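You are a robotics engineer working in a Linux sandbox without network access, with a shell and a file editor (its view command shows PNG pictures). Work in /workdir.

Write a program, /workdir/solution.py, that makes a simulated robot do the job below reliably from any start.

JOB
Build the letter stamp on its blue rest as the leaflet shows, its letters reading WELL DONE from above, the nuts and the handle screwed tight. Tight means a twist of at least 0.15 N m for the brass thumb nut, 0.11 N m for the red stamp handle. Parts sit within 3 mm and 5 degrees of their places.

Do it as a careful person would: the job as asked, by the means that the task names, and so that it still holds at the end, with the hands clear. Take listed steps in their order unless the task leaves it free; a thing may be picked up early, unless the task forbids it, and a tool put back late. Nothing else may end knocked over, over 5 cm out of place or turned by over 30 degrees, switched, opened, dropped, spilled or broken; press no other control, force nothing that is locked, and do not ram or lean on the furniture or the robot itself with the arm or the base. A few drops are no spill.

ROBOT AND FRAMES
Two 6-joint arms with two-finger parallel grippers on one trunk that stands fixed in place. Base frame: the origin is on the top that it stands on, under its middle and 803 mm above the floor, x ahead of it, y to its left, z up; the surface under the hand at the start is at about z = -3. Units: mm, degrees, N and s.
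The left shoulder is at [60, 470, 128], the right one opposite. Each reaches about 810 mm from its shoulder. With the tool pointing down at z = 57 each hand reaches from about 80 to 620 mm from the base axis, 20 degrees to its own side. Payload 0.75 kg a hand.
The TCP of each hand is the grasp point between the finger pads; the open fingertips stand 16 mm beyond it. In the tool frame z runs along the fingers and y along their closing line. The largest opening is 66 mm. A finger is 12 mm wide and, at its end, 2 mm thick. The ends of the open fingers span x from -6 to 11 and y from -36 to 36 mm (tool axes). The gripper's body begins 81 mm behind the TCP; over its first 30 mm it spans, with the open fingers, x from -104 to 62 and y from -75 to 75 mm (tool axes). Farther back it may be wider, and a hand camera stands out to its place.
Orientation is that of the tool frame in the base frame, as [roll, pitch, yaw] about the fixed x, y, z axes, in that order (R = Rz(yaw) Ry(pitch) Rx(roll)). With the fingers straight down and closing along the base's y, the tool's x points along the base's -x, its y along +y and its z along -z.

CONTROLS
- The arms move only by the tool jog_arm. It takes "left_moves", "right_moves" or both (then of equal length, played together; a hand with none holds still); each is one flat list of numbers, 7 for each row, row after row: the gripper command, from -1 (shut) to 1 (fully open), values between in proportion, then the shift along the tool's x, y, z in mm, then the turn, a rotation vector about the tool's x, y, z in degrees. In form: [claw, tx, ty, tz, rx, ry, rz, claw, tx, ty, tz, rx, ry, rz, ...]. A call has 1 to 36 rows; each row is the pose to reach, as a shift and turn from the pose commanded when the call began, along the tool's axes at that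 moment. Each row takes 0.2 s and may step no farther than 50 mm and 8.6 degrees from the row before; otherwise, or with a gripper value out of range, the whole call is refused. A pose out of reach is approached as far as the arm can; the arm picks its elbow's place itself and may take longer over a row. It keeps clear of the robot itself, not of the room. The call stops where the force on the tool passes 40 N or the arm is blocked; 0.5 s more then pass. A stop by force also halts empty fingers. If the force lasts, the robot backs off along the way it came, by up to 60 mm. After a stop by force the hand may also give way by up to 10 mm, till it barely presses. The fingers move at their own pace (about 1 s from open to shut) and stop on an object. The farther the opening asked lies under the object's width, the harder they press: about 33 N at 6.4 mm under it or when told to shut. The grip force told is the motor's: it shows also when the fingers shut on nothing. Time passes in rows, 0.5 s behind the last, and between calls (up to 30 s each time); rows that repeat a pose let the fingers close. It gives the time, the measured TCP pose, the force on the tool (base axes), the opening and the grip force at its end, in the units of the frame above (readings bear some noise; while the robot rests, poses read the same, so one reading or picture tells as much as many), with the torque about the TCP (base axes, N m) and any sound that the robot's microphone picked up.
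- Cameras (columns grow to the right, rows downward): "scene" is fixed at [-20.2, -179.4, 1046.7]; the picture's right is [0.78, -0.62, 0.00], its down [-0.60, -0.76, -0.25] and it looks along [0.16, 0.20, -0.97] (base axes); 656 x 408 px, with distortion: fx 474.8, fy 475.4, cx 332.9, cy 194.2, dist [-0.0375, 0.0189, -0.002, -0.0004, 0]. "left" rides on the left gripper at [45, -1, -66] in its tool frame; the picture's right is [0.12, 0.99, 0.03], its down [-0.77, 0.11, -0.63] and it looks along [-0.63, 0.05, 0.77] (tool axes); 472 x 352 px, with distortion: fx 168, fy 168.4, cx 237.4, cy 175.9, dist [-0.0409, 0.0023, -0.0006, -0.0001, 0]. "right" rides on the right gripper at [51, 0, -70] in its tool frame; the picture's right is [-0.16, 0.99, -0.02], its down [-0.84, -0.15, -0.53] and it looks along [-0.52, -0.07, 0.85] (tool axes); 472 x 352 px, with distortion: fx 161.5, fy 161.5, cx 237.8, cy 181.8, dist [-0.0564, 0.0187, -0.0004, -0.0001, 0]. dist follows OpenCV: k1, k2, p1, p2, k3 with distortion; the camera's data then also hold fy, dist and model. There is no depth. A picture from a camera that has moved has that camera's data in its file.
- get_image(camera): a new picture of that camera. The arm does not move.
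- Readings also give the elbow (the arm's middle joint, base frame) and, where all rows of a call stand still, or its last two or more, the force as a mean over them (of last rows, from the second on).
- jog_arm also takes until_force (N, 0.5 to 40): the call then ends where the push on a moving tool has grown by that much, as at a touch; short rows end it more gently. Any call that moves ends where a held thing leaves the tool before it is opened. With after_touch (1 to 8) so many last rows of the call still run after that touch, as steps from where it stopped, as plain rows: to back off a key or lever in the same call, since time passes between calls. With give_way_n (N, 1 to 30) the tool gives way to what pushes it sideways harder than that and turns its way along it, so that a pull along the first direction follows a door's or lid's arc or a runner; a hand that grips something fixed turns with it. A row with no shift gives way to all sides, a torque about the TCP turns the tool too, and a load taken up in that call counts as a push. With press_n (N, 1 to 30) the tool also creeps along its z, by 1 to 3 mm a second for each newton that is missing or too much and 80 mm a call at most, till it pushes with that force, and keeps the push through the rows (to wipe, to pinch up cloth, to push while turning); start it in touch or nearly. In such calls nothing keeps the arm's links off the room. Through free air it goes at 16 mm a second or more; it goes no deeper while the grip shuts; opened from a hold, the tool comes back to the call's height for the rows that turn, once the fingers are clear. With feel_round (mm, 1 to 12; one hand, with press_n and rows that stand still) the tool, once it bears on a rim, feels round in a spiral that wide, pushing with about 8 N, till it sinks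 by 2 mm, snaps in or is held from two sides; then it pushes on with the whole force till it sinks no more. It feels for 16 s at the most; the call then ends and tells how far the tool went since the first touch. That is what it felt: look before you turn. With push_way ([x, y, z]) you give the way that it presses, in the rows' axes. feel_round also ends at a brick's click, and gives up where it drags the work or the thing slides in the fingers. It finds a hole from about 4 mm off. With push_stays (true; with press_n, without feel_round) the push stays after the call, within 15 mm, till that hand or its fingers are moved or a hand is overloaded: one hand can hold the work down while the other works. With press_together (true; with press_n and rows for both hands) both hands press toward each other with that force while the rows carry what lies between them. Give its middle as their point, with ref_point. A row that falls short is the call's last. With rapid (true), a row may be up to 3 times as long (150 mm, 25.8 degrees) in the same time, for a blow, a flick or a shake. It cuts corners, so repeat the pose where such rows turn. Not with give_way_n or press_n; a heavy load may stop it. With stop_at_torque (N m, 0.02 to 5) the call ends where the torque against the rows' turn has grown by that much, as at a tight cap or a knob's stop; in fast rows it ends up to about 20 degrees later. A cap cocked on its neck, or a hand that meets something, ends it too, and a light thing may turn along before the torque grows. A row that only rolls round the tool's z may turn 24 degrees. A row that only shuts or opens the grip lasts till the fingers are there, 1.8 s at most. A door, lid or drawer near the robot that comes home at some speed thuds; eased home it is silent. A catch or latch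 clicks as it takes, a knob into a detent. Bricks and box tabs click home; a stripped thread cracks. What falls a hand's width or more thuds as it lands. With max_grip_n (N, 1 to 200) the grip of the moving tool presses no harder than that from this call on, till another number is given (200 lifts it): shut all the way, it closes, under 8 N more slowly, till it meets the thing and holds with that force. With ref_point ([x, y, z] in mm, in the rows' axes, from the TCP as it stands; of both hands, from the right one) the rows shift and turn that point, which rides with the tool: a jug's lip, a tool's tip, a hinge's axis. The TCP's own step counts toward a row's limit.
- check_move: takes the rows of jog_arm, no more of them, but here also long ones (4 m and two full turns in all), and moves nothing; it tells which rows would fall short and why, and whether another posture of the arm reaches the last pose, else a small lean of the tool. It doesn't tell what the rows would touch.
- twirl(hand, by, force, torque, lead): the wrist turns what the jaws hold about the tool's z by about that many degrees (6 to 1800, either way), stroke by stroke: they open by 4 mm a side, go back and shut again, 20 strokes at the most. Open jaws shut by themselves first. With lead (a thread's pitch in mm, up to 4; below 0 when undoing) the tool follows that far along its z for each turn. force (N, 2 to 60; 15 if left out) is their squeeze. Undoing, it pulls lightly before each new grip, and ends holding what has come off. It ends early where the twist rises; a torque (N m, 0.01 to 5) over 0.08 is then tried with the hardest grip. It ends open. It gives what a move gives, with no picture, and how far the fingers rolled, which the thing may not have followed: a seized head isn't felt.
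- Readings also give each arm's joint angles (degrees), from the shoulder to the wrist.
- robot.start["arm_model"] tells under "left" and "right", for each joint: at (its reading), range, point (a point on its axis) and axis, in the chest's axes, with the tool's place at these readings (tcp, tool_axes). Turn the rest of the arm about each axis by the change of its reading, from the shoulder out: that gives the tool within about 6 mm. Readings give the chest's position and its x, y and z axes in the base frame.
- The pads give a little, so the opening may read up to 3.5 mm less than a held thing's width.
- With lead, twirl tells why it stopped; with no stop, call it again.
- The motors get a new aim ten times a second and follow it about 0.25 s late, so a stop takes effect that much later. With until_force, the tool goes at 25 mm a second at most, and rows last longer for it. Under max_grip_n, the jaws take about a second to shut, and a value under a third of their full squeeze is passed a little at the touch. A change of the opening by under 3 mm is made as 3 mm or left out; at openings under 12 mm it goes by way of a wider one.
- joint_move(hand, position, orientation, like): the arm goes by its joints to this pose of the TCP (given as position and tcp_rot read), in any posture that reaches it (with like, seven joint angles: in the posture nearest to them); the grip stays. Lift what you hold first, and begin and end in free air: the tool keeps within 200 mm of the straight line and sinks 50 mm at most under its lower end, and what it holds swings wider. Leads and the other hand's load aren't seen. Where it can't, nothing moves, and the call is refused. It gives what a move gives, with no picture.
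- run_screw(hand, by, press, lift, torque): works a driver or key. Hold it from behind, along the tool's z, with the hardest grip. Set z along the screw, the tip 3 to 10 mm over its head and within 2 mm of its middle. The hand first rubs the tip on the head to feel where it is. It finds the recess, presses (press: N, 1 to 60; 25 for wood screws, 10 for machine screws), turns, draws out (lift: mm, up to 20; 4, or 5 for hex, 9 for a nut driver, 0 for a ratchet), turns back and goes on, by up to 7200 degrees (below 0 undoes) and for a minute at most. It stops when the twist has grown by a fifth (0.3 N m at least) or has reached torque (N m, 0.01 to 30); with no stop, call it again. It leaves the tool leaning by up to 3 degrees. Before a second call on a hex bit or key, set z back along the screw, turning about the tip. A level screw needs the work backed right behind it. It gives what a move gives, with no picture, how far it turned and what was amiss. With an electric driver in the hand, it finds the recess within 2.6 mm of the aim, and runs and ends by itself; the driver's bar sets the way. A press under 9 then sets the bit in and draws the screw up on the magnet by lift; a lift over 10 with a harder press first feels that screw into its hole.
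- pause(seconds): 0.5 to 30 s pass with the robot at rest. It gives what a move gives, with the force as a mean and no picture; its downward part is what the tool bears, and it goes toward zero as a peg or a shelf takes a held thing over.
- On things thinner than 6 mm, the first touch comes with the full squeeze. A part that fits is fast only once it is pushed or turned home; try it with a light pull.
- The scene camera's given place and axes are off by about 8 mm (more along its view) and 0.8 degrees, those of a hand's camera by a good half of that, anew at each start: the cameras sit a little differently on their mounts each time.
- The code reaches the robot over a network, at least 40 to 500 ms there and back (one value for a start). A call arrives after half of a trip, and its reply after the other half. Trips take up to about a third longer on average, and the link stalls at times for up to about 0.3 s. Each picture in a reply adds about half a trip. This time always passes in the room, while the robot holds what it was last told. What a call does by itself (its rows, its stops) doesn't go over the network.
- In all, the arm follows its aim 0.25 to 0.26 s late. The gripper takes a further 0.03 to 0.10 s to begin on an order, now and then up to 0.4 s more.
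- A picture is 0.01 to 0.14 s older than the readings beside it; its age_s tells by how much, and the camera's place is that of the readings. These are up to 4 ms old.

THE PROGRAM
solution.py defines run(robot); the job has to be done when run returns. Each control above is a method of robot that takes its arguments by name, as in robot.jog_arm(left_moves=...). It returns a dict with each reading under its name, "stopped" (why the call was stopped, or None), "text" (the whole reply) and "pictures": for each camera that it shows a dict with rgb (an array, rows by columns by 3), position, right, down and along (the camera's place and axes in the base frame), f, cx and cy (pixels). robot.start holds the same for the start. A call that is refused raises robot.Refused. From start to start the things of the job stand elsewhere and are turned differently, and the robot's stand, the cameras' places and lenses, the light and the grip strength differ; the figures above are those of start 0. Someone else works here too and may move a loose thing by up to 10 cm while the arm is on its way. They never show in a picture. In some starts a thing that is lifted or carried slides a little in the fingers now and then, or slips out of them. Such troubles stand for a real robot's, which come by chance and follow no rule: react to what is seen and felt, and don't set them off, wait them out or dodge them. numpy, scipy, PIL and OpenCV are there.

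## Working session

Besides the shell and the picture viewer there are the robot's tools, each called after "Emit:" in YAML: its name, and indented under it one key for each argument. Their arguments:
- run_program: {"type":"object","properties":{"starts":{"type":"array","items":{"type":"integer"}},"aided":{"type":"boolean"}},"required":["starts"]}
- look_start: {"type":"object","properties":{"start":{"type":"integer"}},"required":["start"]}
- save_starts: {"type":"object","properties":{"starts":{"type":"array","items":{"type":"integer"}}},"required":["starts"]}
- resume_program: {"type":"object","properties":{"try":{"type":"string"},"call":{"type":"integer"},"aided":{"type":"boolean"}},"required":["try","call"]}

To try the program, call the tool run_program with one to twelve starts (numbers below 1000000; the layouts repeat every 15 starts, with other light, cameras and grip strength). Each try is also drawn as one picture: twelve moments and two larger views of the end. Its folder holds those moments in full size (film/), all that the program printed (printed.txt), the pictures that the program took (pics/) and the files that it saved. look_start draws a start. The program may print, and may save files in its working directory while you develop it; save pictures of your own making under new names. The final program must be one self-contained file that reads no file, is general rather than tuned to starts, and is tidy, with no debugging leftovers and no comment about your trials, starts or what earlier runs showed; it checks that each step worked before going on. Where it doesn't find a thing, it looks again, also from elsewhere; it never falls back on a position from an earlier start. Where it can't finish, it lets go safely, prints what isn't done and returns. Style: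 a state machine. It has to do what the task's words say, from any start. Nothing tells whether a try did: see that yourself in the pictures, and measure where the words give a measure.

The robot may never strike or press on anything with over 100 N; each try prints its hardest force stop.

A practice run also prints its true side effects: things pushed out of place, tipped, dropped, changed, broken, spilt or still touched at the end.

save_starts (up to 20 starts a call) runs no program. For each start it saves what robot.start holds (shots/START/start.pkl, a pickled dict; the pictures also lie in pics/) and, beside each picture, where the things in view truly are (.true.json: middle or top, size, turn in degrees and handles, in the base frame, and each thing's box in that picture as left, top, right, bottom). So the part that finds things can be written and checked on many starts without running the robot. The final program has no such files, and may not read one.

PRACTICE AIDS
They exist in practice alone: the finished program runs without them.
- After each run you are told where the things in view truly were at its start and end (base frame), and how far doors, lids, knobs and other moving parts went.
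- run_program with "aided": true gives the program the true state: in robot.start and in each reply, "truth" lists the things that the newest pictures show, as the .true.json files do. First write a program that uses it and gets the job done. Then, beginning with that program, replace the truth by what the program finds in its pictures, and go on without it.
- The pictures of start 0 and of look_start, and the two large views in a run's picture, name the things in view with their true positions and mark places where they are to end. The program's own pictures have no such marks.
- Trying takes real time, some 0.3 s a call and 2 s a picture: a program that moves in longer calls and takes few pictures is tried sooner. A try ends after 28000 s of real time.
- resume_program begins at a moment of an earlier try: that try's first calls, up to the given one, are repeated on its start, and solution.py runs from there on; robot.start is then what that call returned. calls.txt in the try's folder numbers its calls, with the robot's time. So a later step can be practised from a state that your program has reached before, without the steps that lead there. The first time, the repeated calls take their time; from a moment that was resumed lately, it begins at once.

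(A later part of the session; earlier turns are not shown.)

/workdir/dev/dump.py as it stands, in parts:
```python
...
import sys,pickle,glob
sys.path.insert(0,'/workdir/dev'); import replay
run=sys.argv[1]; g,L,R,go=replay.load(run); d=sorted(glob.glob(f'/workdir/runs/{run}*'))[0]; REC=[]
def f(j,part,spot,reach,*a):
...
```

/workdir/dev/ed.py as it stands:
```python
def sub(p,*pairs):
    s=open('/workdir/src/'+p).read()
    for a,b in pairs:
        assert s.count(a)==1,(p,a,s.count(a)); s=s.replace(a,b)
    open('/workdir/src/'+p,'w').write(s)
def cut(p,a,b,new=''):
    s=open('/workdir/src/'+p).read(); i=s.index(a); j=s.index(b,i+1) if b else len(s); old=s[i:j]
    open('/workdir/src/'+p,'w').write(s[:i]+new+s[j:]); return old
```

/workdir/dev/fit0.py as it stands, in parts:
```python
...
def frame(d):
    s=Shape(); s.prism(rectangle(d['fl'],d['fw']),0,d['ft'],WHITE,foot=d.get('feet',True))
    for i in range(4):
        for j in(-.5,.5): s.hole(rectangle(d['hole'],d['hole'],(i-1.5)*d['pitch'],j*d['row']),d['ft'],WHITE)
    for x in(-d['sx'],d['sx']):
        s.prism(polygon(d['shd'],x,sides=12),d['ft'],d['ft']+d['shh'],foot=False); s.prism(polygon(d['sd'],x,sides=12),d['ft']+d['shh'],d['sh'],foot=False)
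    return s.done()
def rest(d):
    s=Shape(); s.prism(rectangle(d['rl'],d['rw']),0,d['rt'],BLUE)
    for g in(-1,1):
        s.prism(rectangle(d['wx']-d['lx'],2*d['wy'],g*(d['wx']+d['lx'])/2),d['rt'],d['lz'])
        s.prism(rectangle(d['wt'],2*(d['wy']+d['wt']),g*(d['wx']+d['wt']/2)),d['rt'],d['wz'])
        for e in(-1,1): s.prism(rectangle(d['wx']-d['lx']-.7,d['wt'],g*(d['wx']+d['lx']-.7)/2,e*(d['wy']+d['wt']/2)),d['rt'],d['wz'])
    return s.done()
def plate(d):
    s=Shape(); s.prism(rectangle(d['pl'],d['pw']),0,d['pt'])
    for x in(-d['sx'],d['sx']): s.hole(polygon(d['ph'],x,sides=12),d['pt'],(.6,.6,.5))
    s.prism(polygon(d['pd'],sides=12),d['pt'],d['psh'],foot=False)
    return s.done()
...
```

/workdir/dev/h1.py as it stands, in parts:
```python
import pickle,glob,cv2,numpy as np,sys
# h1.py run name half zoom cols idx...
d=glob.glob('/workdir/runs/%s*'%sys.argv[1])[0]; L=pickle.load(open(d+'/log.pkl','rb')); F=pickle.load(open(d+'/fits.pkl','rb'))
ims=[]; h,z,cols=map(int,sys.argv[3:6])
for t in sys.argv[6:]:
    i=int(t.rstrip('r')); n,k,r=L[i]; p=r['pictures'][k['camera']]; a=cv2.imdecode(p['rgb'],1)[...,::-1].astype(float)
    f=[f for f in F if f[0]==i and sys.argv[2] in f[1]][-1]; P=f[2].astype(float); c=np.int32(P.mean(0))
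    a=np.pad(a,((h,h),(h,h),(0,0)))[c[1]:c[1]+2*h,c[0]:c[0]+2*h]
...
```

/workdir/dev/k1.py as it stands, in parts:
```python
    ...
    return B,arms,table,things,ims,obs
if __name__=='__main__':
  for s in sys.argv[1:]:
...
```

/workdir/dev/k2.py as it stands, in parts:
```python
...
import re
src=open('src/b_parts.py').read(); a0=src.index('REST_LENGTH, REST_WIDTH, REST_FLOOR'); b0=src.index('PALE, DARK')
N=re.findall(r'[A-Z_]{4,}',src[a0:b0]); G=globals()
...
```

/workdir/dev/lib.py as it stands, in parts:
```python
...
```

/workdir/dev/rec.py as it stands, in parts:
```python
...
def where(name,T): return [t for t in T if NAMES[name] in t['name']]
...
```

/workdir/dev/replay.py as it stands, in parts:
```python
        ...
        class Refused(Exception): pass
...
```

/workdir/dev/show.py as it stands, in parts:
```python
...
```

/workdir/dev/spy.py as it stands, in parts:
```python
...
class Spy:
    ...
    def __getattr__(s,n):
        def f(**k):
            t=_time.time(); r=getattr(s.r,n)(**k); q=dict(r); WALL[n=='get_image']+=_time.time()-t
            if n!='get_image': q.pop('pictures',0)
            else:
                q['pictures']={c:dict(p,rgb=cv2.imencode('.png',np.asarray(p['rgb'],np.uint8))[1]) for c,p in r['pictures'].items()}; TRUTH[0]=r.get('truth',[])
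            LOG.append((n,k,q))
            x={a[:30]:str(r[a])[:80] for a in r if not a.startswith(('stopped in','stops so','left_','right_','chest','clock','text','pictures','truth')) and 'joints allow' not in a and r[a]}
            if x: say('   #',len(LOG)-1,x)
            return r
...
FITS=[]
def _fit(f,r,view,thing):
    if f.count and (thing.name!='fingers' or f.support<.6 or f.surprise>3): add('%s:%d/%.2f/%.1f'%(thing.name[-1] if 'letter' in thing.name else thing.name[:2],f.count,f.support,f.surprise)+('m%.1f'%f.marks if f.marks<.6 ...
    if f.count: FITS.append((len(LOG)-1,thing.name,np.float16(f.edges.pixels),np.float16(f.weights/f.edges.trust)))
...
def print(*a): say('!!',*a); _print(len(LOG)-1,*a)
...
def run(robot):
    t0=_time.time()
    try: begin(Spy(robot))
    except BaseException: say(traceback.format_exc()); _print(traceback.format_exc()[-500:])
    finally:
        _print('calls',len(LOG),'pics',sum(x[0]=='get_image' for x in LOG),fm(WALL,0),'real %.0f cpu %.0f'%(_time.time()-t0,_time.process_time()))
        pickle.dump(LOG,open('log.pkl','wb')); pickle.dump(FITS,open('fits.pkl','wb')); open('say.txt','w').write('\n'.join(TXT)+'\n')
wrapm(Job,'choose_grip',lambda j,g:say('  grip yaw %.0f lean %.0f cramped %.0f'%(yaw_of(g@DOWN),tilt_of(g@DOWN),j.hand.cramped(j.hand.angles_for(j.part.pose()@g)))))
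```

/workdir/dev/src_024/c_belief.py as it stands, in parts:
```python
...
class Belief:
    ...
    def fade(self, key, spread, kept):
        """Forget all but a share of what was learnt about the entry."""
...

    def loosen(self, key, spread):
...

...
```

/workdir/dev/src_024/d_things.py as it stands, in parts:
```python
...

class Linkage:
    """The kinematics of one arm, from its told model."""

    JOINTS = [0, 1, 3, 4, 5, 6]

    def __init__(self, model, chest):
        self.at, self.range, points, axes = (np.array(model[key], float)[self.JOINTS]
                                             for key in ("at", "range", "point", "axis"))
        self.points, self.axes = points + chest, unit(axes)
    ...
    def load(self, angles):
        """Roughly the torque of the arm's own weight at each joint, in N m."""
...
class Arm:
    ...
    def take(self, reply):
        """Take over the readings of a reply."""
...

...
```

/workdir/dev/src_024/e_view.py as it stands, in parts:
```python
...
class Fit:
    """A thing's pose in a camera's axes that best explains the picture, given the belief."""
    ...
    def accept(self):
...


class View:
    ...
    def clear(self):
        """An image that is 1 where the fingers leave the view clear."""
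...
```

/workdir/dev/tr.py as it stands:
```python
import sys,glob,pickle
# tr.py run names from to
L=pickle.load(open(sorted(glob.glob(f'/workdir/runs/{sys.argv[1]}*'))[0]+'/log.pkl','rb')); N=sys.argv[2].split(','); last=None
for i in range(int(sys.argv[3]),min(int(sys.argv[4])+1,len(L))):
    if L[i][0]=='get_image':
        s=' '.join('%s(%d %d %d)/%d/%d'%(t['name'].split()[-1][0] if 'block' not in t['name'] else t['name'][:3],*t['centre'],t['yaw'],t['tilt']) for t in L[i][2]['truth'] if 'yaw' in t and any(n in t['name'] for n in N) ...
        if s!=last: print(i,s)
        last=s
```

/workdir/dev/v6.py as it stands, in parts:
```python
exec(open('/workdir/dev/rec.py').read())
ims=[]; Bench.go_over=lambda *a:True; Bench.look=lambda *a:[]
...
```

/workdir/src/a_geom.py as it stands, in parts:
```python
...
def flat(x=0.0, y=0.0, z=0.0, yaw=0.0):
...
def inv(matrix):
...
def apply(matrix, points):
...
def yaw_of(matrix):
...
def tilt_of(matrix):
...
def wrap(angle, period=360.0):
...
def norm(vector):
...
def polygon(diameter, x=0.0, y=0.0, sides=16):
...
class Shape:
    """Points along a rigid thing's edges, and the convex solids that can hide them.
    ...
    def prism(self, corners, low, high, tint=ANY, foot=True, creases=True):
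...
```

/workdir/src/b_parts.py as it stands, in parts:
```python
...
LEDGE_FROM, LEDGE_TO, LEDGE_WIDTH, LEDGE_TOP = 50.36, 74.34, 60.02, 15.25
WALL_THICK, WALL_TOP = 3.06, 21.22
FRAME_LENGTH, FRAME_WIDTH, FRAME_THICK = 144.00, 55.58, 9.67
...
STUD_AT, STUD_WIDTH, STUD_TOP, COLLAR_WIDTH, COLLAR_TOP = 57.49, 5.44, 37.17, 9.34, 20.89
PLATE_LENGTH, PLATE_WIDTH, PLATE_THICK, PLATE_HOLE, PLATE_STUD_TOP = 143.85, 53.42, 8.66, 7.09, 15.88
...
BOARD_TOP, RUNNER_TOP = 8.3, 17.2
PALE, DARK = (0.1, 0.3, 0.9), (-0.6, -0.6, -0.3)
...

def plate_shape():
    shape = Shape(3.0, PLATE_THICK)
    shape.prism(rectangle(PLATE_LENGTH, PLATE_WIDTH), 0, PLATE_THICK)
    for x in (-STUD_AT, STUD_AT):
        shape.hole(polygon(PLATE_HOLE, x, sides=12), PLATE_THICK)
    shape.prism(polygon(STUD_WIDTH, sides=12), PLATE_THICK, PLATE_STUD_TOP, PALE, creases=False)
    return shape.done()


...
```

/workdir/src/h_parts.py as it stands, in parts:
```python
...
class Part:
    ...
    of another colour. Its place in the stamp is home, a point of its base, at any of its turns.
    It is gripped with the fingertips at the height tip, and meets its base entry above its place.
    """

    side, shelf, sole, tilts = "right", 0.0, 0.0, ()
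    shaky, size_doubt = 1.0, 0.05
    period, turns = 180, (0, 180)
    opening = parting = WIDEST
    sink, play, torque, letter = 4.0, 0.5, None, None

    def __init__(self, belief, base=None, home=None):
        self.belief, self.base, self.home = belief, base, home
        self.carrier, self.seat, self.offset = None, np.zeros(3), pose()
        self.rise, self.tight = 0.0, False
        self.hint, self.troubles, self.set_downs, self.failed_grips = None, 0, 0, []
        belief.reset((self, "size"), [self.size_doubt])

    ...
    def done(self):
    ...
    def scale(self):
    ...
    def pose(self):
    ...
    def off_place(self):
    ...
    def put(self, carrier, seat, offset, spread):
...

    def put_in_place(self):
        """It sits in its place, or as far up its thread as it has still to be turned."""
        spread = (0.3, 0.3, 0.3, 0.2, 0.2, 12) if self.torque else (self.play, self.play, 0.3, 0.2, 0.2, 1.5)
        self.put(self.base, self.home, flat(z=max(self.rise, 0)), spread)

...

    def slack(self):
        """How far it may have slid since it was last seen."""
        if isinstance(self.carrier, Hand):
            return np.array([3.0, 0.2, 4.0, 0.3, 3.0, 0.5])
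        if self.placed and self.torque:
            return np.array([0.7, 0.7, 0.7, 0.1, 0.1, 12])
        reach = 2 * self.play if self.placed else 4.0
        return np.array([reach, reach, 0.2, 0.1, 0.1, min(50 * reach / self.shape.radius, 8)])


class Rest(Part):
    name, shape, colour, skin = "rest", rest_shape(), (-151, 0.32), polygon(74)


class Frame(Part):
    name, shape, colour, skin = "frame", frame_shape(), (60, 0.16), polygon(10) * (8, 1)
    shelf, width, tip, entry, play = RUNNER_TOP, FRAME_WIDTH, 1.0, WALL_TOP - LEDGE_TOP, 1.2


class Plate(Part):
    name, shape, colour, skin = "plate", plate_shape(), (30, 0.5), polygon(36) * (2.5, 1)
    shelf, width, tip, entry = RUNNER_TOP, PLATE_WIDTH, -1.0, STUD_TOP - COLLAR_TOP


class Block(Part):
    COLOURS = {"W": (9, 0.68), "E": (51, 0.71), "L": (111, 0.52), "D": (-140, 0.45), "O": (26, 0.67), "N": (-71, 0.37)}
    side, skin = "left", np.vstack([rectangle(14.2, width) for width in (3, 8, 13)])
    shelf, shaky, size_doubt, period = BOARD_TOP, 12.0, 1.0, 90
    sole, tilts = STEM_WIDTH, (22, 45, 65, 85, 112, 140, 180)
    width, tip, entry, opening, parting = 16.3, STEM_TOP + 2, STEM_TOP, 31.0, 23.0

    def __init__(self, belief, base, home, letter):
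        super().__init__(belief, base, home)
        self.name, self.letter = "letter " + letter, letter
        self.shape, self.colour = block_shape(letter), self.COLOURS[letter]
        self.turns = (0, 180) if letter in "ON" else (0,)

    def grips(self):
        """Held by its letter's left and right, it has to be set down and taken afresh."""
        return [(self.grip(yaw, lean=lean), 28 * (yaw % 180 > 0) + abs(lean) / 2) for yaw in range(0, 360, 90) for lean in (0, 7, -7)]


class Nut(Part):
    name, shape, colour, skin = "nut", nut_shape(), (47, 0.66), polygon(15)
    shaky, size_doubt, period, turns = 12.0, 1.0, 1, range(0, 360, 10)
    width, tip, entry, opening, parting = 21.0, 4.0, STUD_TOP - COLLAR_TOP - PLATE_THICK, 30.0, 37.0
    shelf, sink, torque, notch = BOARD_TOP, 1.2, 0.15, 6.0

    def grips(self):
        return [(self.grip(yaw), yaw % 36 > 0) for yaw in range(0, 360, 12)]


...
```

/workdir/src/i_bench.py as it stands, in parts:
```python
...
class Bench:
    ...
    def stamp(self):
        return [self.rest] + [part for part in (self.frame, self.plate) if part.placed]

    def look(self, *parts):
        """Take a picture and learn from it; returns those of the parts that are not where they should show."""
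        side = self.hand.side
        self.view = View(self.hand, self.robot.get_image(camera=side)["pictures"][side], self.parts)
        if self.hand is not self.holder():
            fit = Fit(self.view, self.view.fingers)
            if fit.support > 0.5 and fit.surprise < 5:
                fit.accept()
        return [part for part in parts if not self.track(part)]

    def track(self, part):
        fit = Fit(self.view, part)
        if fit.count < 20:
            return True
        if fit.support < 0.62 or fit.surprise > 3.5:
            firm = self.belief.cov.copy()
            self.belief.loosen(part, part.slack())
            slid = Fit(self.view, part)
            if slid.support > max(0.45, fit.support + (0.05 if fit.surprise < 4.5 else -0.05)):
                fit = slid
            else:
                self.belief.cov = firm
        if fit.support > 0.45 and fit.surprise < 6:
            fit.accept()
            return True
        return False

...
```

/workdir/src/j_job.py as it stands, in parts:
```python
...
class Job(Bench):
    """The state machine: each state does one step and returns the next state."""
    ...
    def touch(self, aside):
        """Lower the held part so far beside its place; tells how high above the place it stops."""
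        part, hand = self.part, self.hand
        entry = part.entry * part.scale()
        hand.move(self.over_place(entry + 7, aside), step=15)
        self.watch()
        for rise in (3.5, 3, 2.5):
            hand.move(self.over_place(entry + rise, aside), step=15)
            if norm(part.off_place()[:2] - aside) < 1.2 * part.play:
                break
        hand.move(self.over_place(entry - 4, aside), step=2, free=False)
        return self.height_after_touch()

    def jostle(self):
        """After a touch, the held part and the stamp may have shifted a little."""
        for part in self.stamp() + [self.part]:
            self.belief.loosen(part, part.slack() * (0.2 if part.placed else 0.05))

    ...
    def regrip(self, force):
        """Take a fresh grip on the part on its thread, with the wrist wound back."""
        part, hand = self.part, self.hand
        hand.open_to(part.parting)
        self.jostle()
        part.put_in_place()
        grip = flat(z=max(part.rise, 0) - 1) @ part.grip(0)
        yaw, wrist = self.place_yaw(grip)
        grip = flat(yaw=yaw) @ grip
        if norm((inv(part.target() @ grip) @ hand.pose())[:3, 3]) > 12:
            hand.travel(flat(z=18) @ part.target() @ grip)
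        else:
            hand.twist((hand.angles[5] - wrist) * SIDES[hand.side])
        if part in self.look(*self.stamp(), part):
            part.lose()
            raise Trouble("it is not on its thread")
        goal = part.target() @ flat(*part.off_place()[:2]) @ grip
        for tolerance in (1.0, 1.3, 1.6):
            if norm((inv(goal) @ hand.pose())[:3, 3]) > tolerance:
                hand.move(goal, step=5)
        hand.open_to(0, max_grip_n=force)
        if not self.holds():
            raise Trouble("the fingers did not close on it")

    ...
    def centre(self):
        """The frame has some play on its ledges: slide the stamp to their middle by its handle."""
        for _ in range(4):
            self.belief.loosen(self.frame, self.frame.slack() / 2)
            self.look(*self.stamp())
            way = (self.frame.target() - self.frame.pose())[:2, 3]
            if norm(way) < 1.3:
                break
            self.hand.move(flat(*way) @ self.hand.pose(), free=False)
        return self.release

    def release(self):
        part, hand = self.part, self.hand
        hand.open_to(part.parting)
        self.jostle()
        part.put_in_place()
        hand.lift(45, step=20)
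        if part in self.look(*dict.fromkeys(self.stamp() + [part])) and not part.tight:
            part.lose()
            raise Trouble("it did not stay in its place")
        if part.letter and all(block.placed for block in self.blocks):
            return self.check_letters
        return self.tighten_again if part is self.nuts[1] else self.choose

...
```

View /workdir/v/a.png

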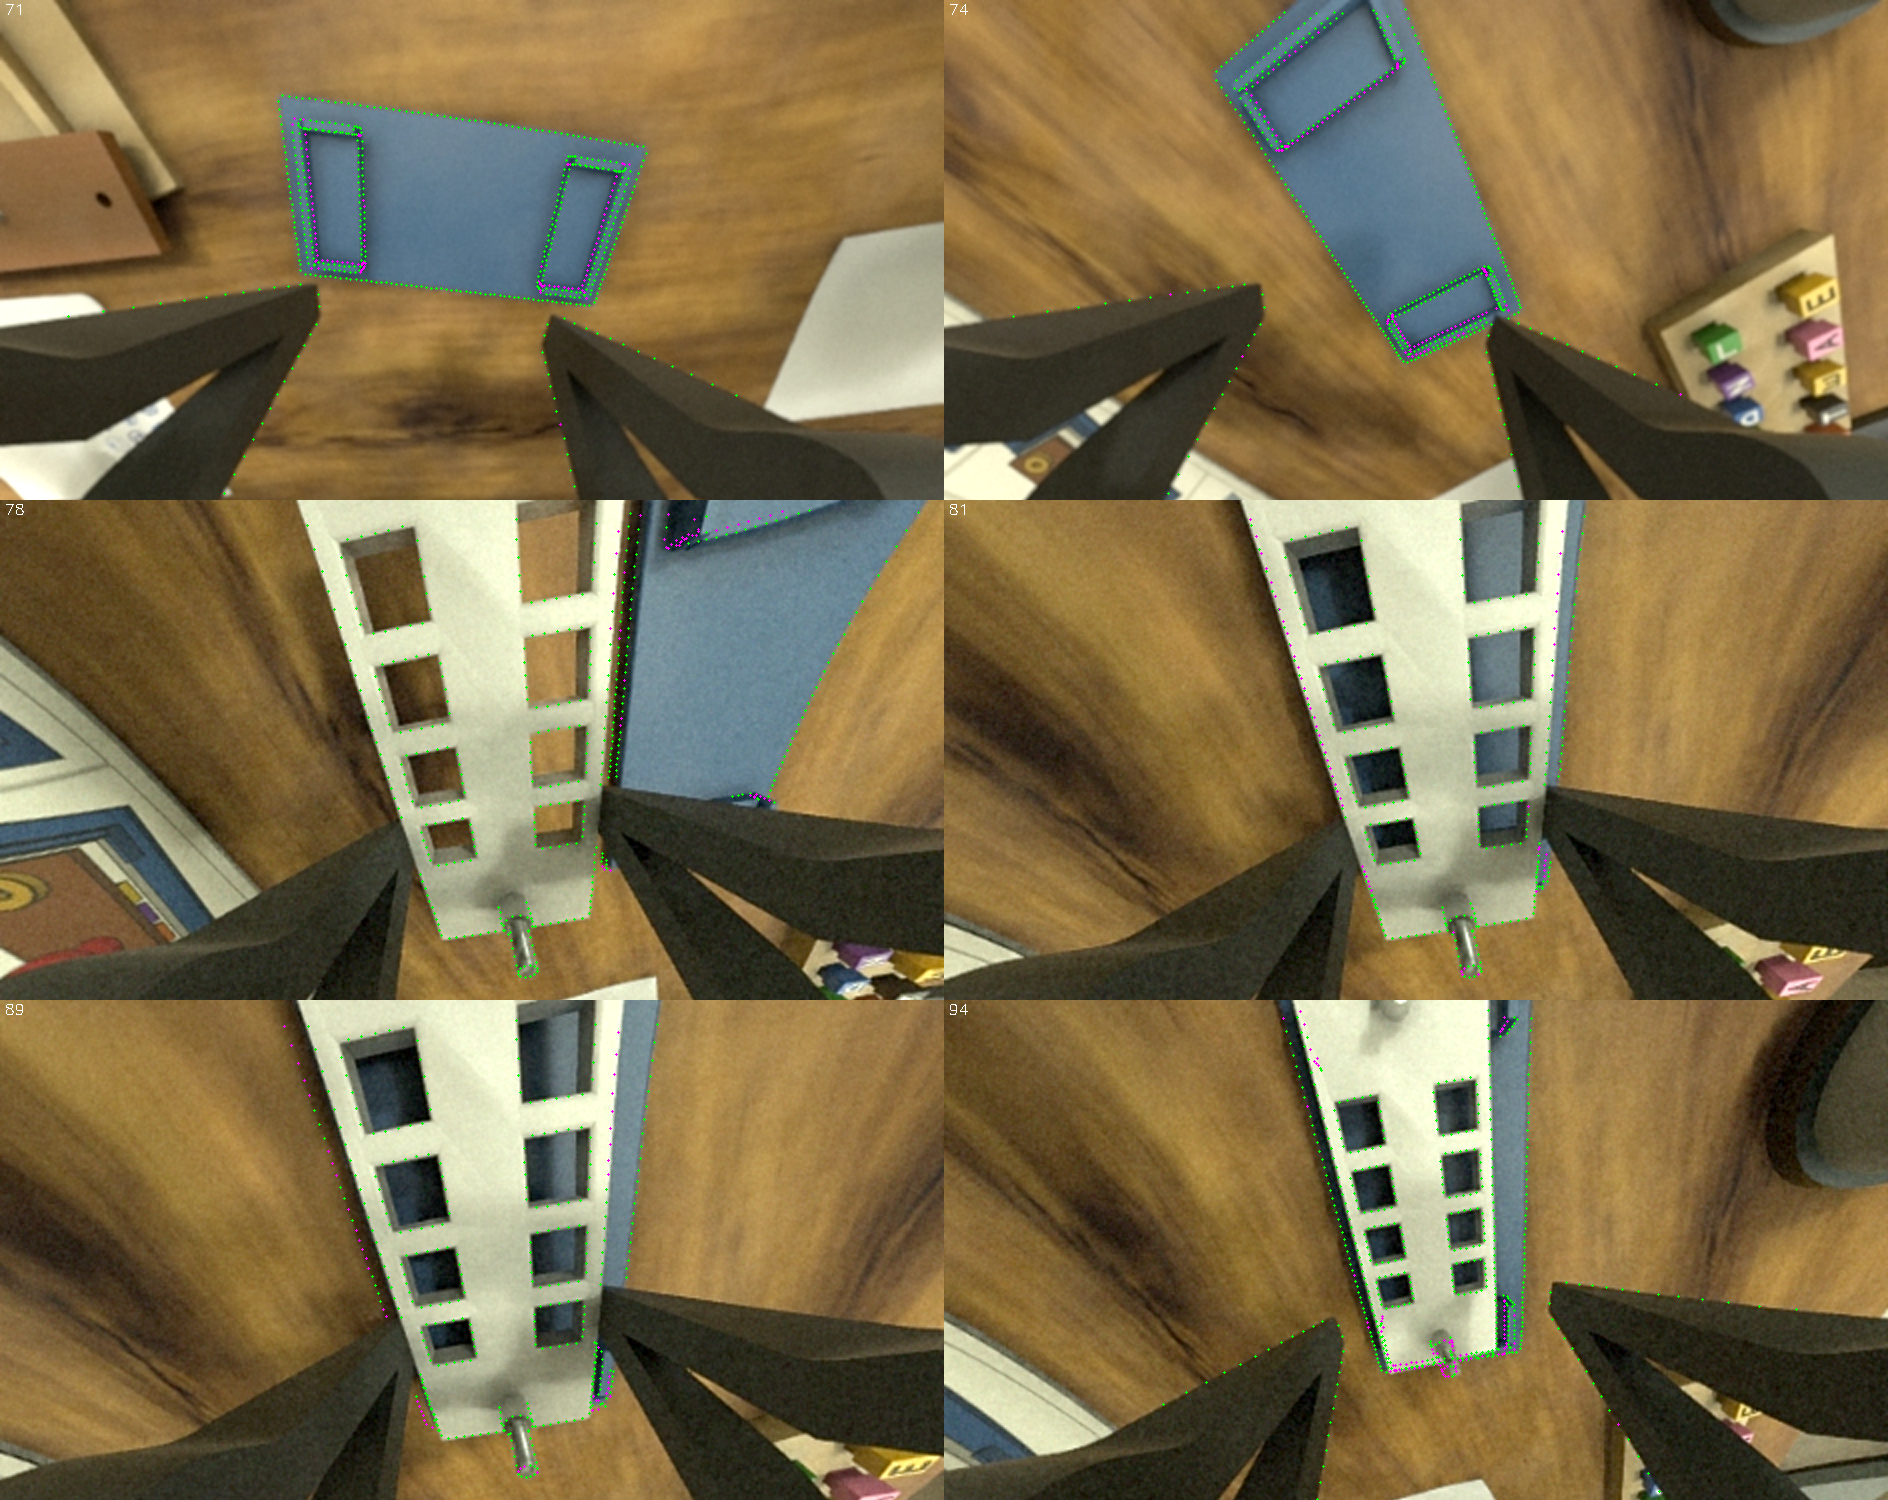

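```bash
cd /workdir && export OMP_NUM_THREADS=1; python dev/tr.py 032_start34 "stamp rest" 0 60; sed -n 1,45p runs/032_start34/say.txt | grep "look\|FOUND" | cut -c1-120; cat > dev/trace.py <<'E'
# trace.py run : replays a run and records what was done to the belief
import sys,pickle,glob
sys.path.insert(0,'/workdir/dev'); import replay
for run in sys.argv[1:]:
    g,L,R,go=replay.load(run); d=sorted(glob.glob(f'/workdir/runs/{run}*'))[0]; EV=[]; depth=[0]
    def idx(p):
        j=g['J'][0]; return p.side if isinstance(p,g['Hand']) else 'table' if p is j.table else j.parts.index(p)
    def hook(cls,name,ev,quiet=False,after=False):
        old=getattr(g[cls],name)
        def new(s,*a,**k):
            if not after and not depth[0] and g['J'][0]: EV.append(ev(s,*a,**k))
            depth[0]+=quiet
            try: return old(s,*a,**k)
            finally: depth[0]-=quiet
        new.__name__=name; setattr(g[cls],name,new)
    hook('Arm','take',lambda h,r:('take',h.side,len(g['LOG'])-1))
    hook('Bench','look',lambda j,*p:('look',j.hand.side,len(g['LOG']),[idx(x) for x in p],idx(j.part),[x.carrier is not None for x in j.parts],sys._getframe(2).f_code.co_name+'<'+sys._getframe(3).f_code.co_name),True)
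    hook('Part','put',lambda p,c,seat,off,sp:('put',idx(p),idx(c),seat,off,sp))
    hook('Part','put_in_place',lambda p:('place',idx(p),p.rise),True)
    hook('Job','jostle',lambda j:('jostle',idx(j.part)),True)
    hook('Fit','accept',lambda f:('found',idx(f.thing),f.placed))
    go(); pickle.dump(EV,open(d+'/trace.pkl','wb')); print(run,len(EV),len(g['LOG']),len(L))
E
(python dev/trace.py 024_start20 024_start21 024_start22 027 > /tmp/t1 2>&1 &); python dev/trace.py 032_start29 032_start34 032_start38; sleep 20; cat /tmp/t1
```

```text
4 r(143 28 1)/-103/0
18 r(200 -3 1)/-100/0
20 r(202 -4 1)/-100/0
 look 4 | guess 0.26@105,44 0.19@153,30 0.18@95,2
 look 6 | guess 0.26@153,34 0.25@105,44 0.21@157,52
 look 8 | guess 0.16@152,22 0.14@142,-6 0.13@160,60
 look 10 | guess 0.11@65,-110 0.11@117,-138 0.10@107,-106
 look 12 | guess 0.17@103,40 0.15@129,28 0.14@101,22 re:415/0.19/5.0 re:355/0.47/7.3 re:371/0.16/2.9
 look 14 | guess 0.21@151,32 0.16@165,12 0.15@129,50 re:360/0.71/3.4
FOUND rest (135.4 32.1 -5.0) -105 tilt 0
 look 16 re:366/0.76/1.4
 look 18 re:428/0.09/2.2 re:410/0.13/5.0 MISSING ['rest']
 look 20 re:361/0.10/2.3 re:341/0.13/3.0 MISSING ['rest']
 look 22 re:318/0.12/2.8 re:318/0.15/2.8 MISSING ['rest']
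 look 25 re:266/0.08/3.6 re:324/0.15/4.2 MISSING ['rest']
 look 27 re:378/0.11/2.2 re:377/0.11/2.2 MISSING ['rest']
 look 29 re:297/0.16/4.4 re:291/0.15/4.6 MISSING ['rest']
 look 31 re:309/0.11/2.1 re:359/0.12/2.6 MISSING ['rest']
 look 34 | guess 0.77@84,-242 0.31@90,-288 0.22@96,-308
 look 36 | guess 0.74@84,-242 0.16@88,-266 0.14@80,-220 fr:399/0.93/1.2
FOUND frame (84.5 -241.5 10.7) -81 tilt 0
032_start29 424 339 445
032_start34 489 386 709
032_start38 734 601 978
```

```bash
cd /workdir && export OMP_NUM_THREADS=1; cat /tmp/t1; python - <<'E'
import sys,pickle,numpy as np
sys.path.insert(0,'/workdir/dev'); import replay
g,L,R,go=replay.load('032_start29'); go()
A=g['LOG']
for i in range(len(A)):
    if A[i][0]=='jog_arm':
        k=[x for x in A[i][1] if 'moves' in x][0]
        a,b=np.array(A[i][1][k]),np.array(L[i][1].get(k,[0]))
        if a.shape!=b.shape or abs(a-b).max()>.01: print('diverges',i,a.shape,b.shape, abs(a-b).max() if a.shape==b.shape else ''); break
print('\n'.join(g['TXT'][-4:]))
L=pickle.load(open('/workdir/runs/032_start34/log.pkl','rb'))
for i in (381,382,394,395): print(i,np.array(L[i][1]['right_moves'][:7]),L[i][2]['right_position'])
E
```

```text
diverges 88 (35,) (35,) 1.3581
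  go 336 r (130 33 66) err (1.3 1.8 3.4) 0.5 F (1 2 11) j7 -157
 look 337 nu:43/0.69/4.8 nu:44/0.68/4.3 re:151/0.58/1.5 re:151/0.56/0.9 fr:40/0.70/1.1 pl:90/0.83/1.9 hand (-2.0 0.3 -20.6) 2.0 off (-1.4 2.0 7.7)
  go 338 r (137 39 64) err (8.3 7.4 -9.4) 162.8 F (-2 -6 0) j7 5
 look 339
381 [ 0.1 -1.8 -0.6  4.3  0.3 -0.9 -0.4] [212.6, 55.8, 62.9]
382 [ 0.1  1.2  0.7 -2.3  0.   0.2  0.1] [212.9, 55.9, 65.4]
394 [ 0.1 -0.3 -0.1  4.1  0.3 -0.5 -0.2] [212.4, 57.0, 57.4]
395 [  0.1   0.5   0.2   0.5  -0.    0.2 -21.4] [212.4, 56.8, 57.4]
```

```bash
cd /workdir && export OMP_NUM_THREADS=1; python - <<'E'
s=open('/workdir/dev/replay.py').read()
s=s.replace("                R.i+=1\n","                if '032_start34' in d and R.i in(382,440) and R.i not in g.setdefault('_ref',[]): g['_ref'].append(R.i); raise R.Refused('no')\n                R.i+=1\n")
open('/workdir/dev/replay.py','w').write(s)
s=open('/workdir/dev/spy.py').read()
s=s.replace("pickle.dump(FITS,","pickle.dump(EV,open('trace.pkl','wb')); pickle.dump(FITS,")
s+='''
EV=[]; _depth=[0]
def _idx(p):
    j=J[0]; return p.side if isinstance(p,Hand) else 'table' if p is j.table else j.parts.index(p)
def _hook(cls,name,ev,quiet=False):
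    old=getattr(cls,name)
    def new(s,*a,**k):
        if not _depth[0] and J[0]: EV.append(ev(s,*a,**k))
        _depth[0]+=quiet
        try: return old(s,*a,**k)
        finally: _depth[0]-=quiet
    new.__name__=name; setattr(cls,name,new)
import sys
_hook(Arm,'take',lambda h,r:('take',h.side,len(LOG)-1))
_hook(Bench,'look',lambda j,*p:('look',j.hand.side,len(LOG),[_idx(x) for x in p],_idx(j.part),[x.carrier is not None for x in j.parts],sys._getframe(2).f_code.co_name+'<'+sys._getframe(3).f_code.co_name),True)
_hook(Part,'put',lambda p,c,seat,off,sp:('put',_idx(p),_idx(c),seat,off,sp))
_hook(Part,'put_in_place',lambda p:('place',_idx(p),p.rise),True)
_hook(Job,'jostle',lambda j,*a:('jostle',_idx(j.part),*a),True)
_hook(Fit,'accept',lambda f:('found',_idx(f.thing),f.placed))
'''
open('/workdir/dev/spy.py','w').write(s)
E
cat > dev/ev.py <<'E'
# ev.py [-v] runs... : runs the recorded events through the present estimator
exec(open('/workdir/dev/rec.py').read())
import collections,os
exec(os.environ.get('X',''))
def truth_pose(part,T):
    c=part.pose()[:2,3]; ts=where(part.name,T)
    if not ts: return None
    t=min(ts,key=lambda t:norm(t['centre'][:2]-c))
    if norm(t['centre'][:2]-c)>25: return None
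    return t
def evaluate(run,verbose=False,stop=None):
    d=sorted(glob.glob(f'/workdir/runs/{run}*'))[0]; L=pickle.load(open(d+'/log.pkl','rb')); EV=pickle.load(open(d+'/trace.pkl','rb'))
    class R:
        start=L[0][2]
        def get_image(s,camera): p=L[R.i][2]['pictures'][camera]; return {'pictures':{camera:dict(p,rgb=cv2.imdecode(p['rgb'],1))}}
    j=Job(R()); F=[]; old=Fit.__init__; S=collections.defaultdict(list); FITS=[]; out=[]; last={}
    def init(f,*a): old(f,*a); F.append(f)
    Fit.__init__=init
    for n,e in enumerate(EV):
        if e[0]=='take': j.hands[e[1]].take(L[e[2]][2]); j.hands[e[1]].reply=L[e[2]][2]
        elif e[0]=='put':
            p=j.parts[e[1]]; c=j.table if e[2]=='table' else j.hands[e[2]] if isinstance(e[2],str) else j.parts[e[2]]; off=e[4]
            if isinstance(c,Hand): off=pose((inv(c.pose())@p.pose())[:3,3]*(1,0,1),off[:3,:3])
            p.put(c,e[3],off,e[5]); last[p]=e
        elif e[0]=='place': p=j.parts[e[1]]; p.rise=e[2]; p.put_in_place()
        elif e[0]=='jostle': j.part=j.parts[e[1]]; j.jostle(*e[2:])
        elif e[0]=='found':
            p=j.parts[e[1]]; fit=Fit(j.view,p)
            if not fit.count: continue
            if not p.large: fit.floor[6]=4
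            if tilt_of(p.pose())<1: j.belief.loosen(p,(30,30,0,0,0,10))
            fit.accept()
        elif e[0]=='look':
            if e[2]>=len(L) or L[e[2]][0]!='get_image' or (stop and e[2]>stop): break
            for p,k in zip(j.parts,e[5]):
                if not k: p.carrier=None
            j.hand=j.hands[e[1]]; R.i=e[2]; p=j.part=j.parts[e[4]]; F.clear(); ps=[j.parts[k] for k in e[3]]
            if 0 in e[3] and len(ps)>1: ps=list(dict.fromkeys(ps[:e[3].index(0)]+j.stamp()+ps))
            miss=j.look(*ps); T=[t for t in L[e[2]][2].get('truth',[]) if 'yaw' in t]
            s='%d %s '%(e[2],e[6][:12])+' '.join('%s:%d/%.2f/%.1f'%(f.thing.name[-1] if 'letter' in f.thing.name else f.thing.name[:2],f.count,f.support,f.surprise) for f in F if f.count and f.thing.name!='fingers')
            for f in {f.thing:f for f in F[::-1] if f.count}.values(): S[f.thing.name[:2]].append((f.support,f.surprise,f.thing in miss))
            for f in F:
                if f.count: FITS.append((e[2],f.thing.name+str(id(f.thing)),np.float16(f.edges.pixels),np.float16(f.weights/f.edges.trust)))
            if miss: s+=' MISSING '+','.join(m.name for m in miss)
            if p.base and p.known and p.base.known and norm(p.off_place())<60 and p in ps:
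                s+=' off %s'%p.off_place().round(1); a,b=truth_pose(p,T),truth_pose(p.base,T)
                if a and b:
                    B=flat(*b['centre'][:2],0,b['yaw']+180*(abs(wrap(b['yaw']-yaw_of(p.base.pose())))>90))
                    true=apply(inv(B),a['centre'])[:2]-np.array(p.home[:2])*p.scale(); s+=' true %s'%true.round(1)
                    if not p.placed or p.large: S['e_'+p.name[:2]].append((norm(true-p.off_place()[:2]),))
            if j.frame.placed and j.rest in ps:
                a,b=truth_pose(j.frame,T),truth_pose(j.rest,T)
                if a and b: x=norm(np.subtract(a['centre'],b['centre'])[:2]-(j.frame.pose()-j.rest.pose())[:2,3]); S['e_onrest'].append((x,)); s+=' fr %.1f'%x
            out.append(s+' s=%.3f'%p.scale())
    Fit.__init__=old; open(d+'/ev.txt','w').write('\n'.join(out)+'\n'); pickle.dump(FITS,open(d+'/evfits.pkl','wb'))
    print(run[-2:],*['%s %.2f/%.1f/%d'%(k,*np.mean(S[k],0)[:2],np.sum(S[k],0)[2]) for k in('re','fr','pl','le','nu','ha') if S[k]],'|',*['%s %.1f/%.1f'%(k[2:],np.mean(S[k]),np.max(S[k])) for k in sorted(S) if k[0]=='e'],'s=%.3f'%j.rest.scale())
    return j
if __name__=='__main__':
    for a in sys.argv[1:]: evaluate(a.split(':')[0],stop=int(a.split(':')[1]) if ':' in a else None)
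E
cat > dev/evall.sh <<'E'
export OMP_NUM_THREADS=1
python /workdir/dev/ev.py 024_start20 024_start21 032_start29 > /tmp/e1 2>&1 &
python /workdir/dev/ev.py 024_start22 032_start34:498 032_start38:530 > /tmp/e2 2>&1; wait; cat /tmp/e1 /tmp/e2
E
sed -i "s#d+'/fits.pkl'#d+'/'+__import__('os').environ.get('F','')+'fits.pkl'#" dev/show.py dev/h1.py
python dev/trace.py 032_start34; cat /tmp/t1; time bash dev/evall.sh
```

```text
032_start34 865 709 709
024_start20 653 477 712
024_start21 722 549 549
024_start22 887 664 664
027 622 263 263
20 re 0.74/1.9/0 fr 0.77/1.9/1 pl 0.73/1.8/0 le 0.78/1.8/0 nu 0.69/2.6/0 | fr 0.7/0.9 le 0.7/1.2 nu 1.7/2.0 onrest 1.1/3.6 pl 0.9/1.8 s=1.038
21 re 0.74/1.9/0 fr 0.80/1.5/0 pl 0.71/2.5/1 le 0.81/1.7/0 nu 0.68/2.7/0 ha 0.68/2.0/0 | fr 0.2/0.5 ha 1.6/3.5 le 0.6/1.3 nu 1.7/2.8 onrest 0.8/2.1 pl 0.7/0.9 s=0.972
29 re 0.74/2.0/1 fr 0.79/1.9/0 pl 0.80/2.0/0 le 0.79/1.7/0 nu 0.69/2.0/0 | fr 1.2/1.4 le 0.5/1.1 nu 1.6/2.0 onrest 0.8/3.2 pl 0.6/1.1 s=0.982
22 re 0.73/1.7/0 fr 0.75/1.9/0 pl 0.71/3.2/1 le 0.74/1.8/0 nu 0.69/2.6/0 ha 0.64/2.8/0 | fr 0.8/1.0 ha 0.6/1.1 le 0.6/1.1 nu 1.2/2.2 onrest 1.1/4.5 pl 0.7/1.1 s=0.963
34 re 0.58/2.4/13 fr 0.77/1.6/1 pl 0.63/2.1/2 le 0.77/1.6/0 nu 0.70/2.5/0 | fr 2.9/5.9 le 0.7/1.4 nu 1.8/3.1 onrest 0.9/4.0 pl 0.9/1.4 s=0.986
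38 re 0.65/1.7/0 fr 0.67/1.4/6 pl 0.59/1.9/1 le 0.78/1.7/0 nu 0.72/1.8/0 | fr 0.4/0.7 le 0.8/1.6 nu 3.6/5.7 onrest 1.6/5.0 pl 0.9/1.6 s=0.958
real	1m9.257s
user	1m56.632s
sys	0m0.906s
```

```bash
cd /workdir && export OMP_NUM_THREADS=1; cp -r src dev/src_032; python - <<'E'
exec(open('/workdir/dev/ed.py').read())
sub('b_parts.py',
("""def plate_shape():""","""def studs_shape():
    shape = Shape(2.0, STUD_TOP)
    for x in (-STUD_AT, STUD_AT):
        shape.prism(polygon(STUD_WIDTH, x, sides=12), COLLAR_TOP + PLATE_THICK, STUD_TOP, PALE, foot=False, creases=False)
    return shape.done()


def plate_shape():"""))
sub('d_things.py',
("""class Linkage:""","""class Studs:
    \"\"\"What shows of the frame once the plate is on it.\"\"\"

    name, shaky, shape = "studs", 1.0, studs_shape()

    def __init__(self, frame):
        self.pose, self.size = frame.pose, frame.size


class Linkage:"""))
sub('h_parts.py',
("sink, play, torque, letter = 4.0, 0.5, None, None","sink, torque, letter = 4.0, None, None"),
("""        spread = (0.3, 0.3, 0.3, 0.2, 0.2, 12) if self.torque else (self.play, self.play, 0.3, 0.2, 0.2, 1.5)
        self.put(self.base, self.home, flat(z=max(self.rise, 0)), spread)""","""        self.put(self.base, self.home, flat(z=max(self.rise, 0)), self.play)"""),
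("shelf, width, tip, entry, play = RUNNER_TOP, FRAME_WIDTH, 1.0, WALL_TOP - LEDGE_TOP, 1.2","shelf, width, tip, entry = RUNNER_TOP, FRAME_WIDTH, 1.0, WALL_TOP - LEDGE_TOP\n    play = (1.5, 1.5, 0.2, 0.15, 0.1, 1.0)"),
("-1.0, STUD_TOP - COLLAR_TOP\n","-1.0, STUD_TOP - COLLAR_TOP\n    play = (0.45, 0.45, 0.2, 0.2, 0.1, 0.4)\n"),
("STEM_TOP, 31.0, 23.0\n","STEM_TOP, 31.0, 23.0\n    play = (0.5, 0.5, 0.3, 0.2, 0.2, 2.0)\n"),
("BOARD_TOP, 1.2, 0.15, 6.0\n","BOARD_TOP, 1.2, 0.15, 6.0\n    play = (0.3, 0.3, 0.6, 0.2, 0.2, 12)\n"))
cut('h_parts.py',"    def slack(self):","class Rest(Part)","""    def stir(self, share=1.0):
        \"\"\"It may have slid since it was last seen: in its place within its play, else freely.\"\"\"
        if self.placed:
            self.belief.fade(self, self.play, np.sqrt(1 - share ** 2))
        elif isinstance(self.carrier, Hand):
            self.belief.loosen(self, share * np.array([3, 0.2, 4, 0.3, 3, 0.5]))
        else:
            self.belief.loosen(self, share * np.array([4, 4, 0.2, 0.1, 0.1, min(200 / self.shape.radius, 8)]))


""")
sub('h_parts.py',("""0.1, 0.4)
""","""0.1, 0.4)

    def stir(self, share=1.0):
        super().stir(share)
        if self.placed:
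            self.base.stir(share)
"""))
sub('i_bench.py',
("""        return [self.rest] + [part for part in (self.frame, self.plate) if part.placed]""",
"""        \"\"\"The parts by which the stamp shows, as far as it is built.\"\"\"
        return [self.rest] + [part for part in (self.plate, self.frame) if part.placed][:1] + [nut for nut in self.nuts if nut.done]"""),
("""            fit = Fit(self.view, self.view.fingers)
            if fit.support > 0.5 and fit.surprise < 5:
                fit.accept()
        return [part for part in parts if not self.track(part)]
""","""            self.refine(self.view.fingers)
        missing = [part for part in dict.fromkeys(parts) if not self.track(part)]
        if self.plate in parts and self.plate.placed:
            self.refine(Studs(self.frame))
        return missing

    def refine(self, thing):
        fit = Fit(self.view, thing)
        if fit.support > 0.5 and fit.surprise < 5:
            fit.accept()
"""),
("""        fit = Fit(self.view, part)
        if fit.count < 20:""","""        if part is self.frame and self.plate.placed: return True
        fit = Fit(self.view, part)
        if fit.count < 20:"""),
("""            firm = self.belief.cov.copy()
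            self.belief.loosen(part, part.slack())""","""            firm = self.belief.mean.copy(), self.belief.cov.copy()
            part.stir()"""),
("self.belief.cov = firm","self.belief.mean, self.belief.cov = firm"))
sub('j_job.py',
("1.2 * part.play:","max(part.play[0], 0.6):"),
("self.belief.loosen(part, part.slack() * (0.2 if part.placed else 0.05))","part.stir(0.6 if part.placed else 0.05)"),
("self.belief.loosen(self.frame, self.frame.slack() / 2)","self.frame.stir()"),
("*dict.fromkeys(self.stamp() + [part])","*self.stamp(), part"))
E
grep -n "class Rest" -B6 src/h_parts.py | head -12; bash dev/evall.sh
```

```text
90-        elif isinstance(self.carrier, Hand):
91-            self.belief.loosen(self, share * np.array([3, 0.2, 4, 0.3, 3, 0.5]))
92-        else:
93-            self.belief.loosen(self, share * np.array([4, 4, 0.2, 0.1, 0.1, min(200 / self.shape.radius, 8)]))
94-
95-
96:class Rest(Part):
20 re 0.74/1.9/0 fr 0.82/1.8/0 pl 0.74/1.3/0 le 0.78/1.7/0 nu 0.70/2.1/0 | fr 0.7/0.9 le 0.7/1.2 nu 1.6/2.3 onrest 1.0/3.0 pl 0.9/1.7 s=1.038
21 re 0.74/1.9/0 fr 0.85/1.3/0 pl 0.72/2.2/1 le 0.81/1.7/0 nu 0.69/2.3/0 ha 0.67/2.0/0 | fr 0.2/0.5 ha 1.0/1.2 le 0.6/1.3 nu 1.7/2.9 onrest 0.8/2.1 pl 0.7/0.9 s=0.972
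29 re 0.74/2.0/1 fr 0.82/1.8/0 pl 0.80/1.4/0 le 0.79/1.6/0 nu 0.69/1.9/0 | fr 1.2/1.4 le 0.5/1.1 nu 0.7/1.3 onrest 0.8/3.0 pl 0.6/1.0 s=0.982
22 re 0.74/1.8/0 fr 0.77/1.8/0 pl 0.73/2.1/0 le 0.74/1.9/0 nu 0.71/2.3/0 ha 0.63/2.2/0 | fr 0.8/1.0 ha 0.9/1.8 le 0.7/1.1 nu 0.8/1.6 onrest 0.7/2.0 pl 0.7/1.0 s=0.963
34 re 0.58/2.4/13 fr 0.82/1.6/0 pl 0.64/1.8/1 le 0.77/1.6/0 nu 0.70/1.8/0 | fr 2.8/5.9 le 0.7/1.3 nu 1.0/2.1 onrest 0.6/1.9 pl 1.1/1.7 s=0.986
38 re 0.65/1.7/0 fr 0.80/1.5/0 pl 0.58/2.1/2 le 0.78/1.7/0 nu 0.69/2.1/5 | fr 0.4/0.7 le 0.8/1.5 nu 1.8/4.3 onrest 1.0/4.2 pl 0.7/1.1 s=0.958
```

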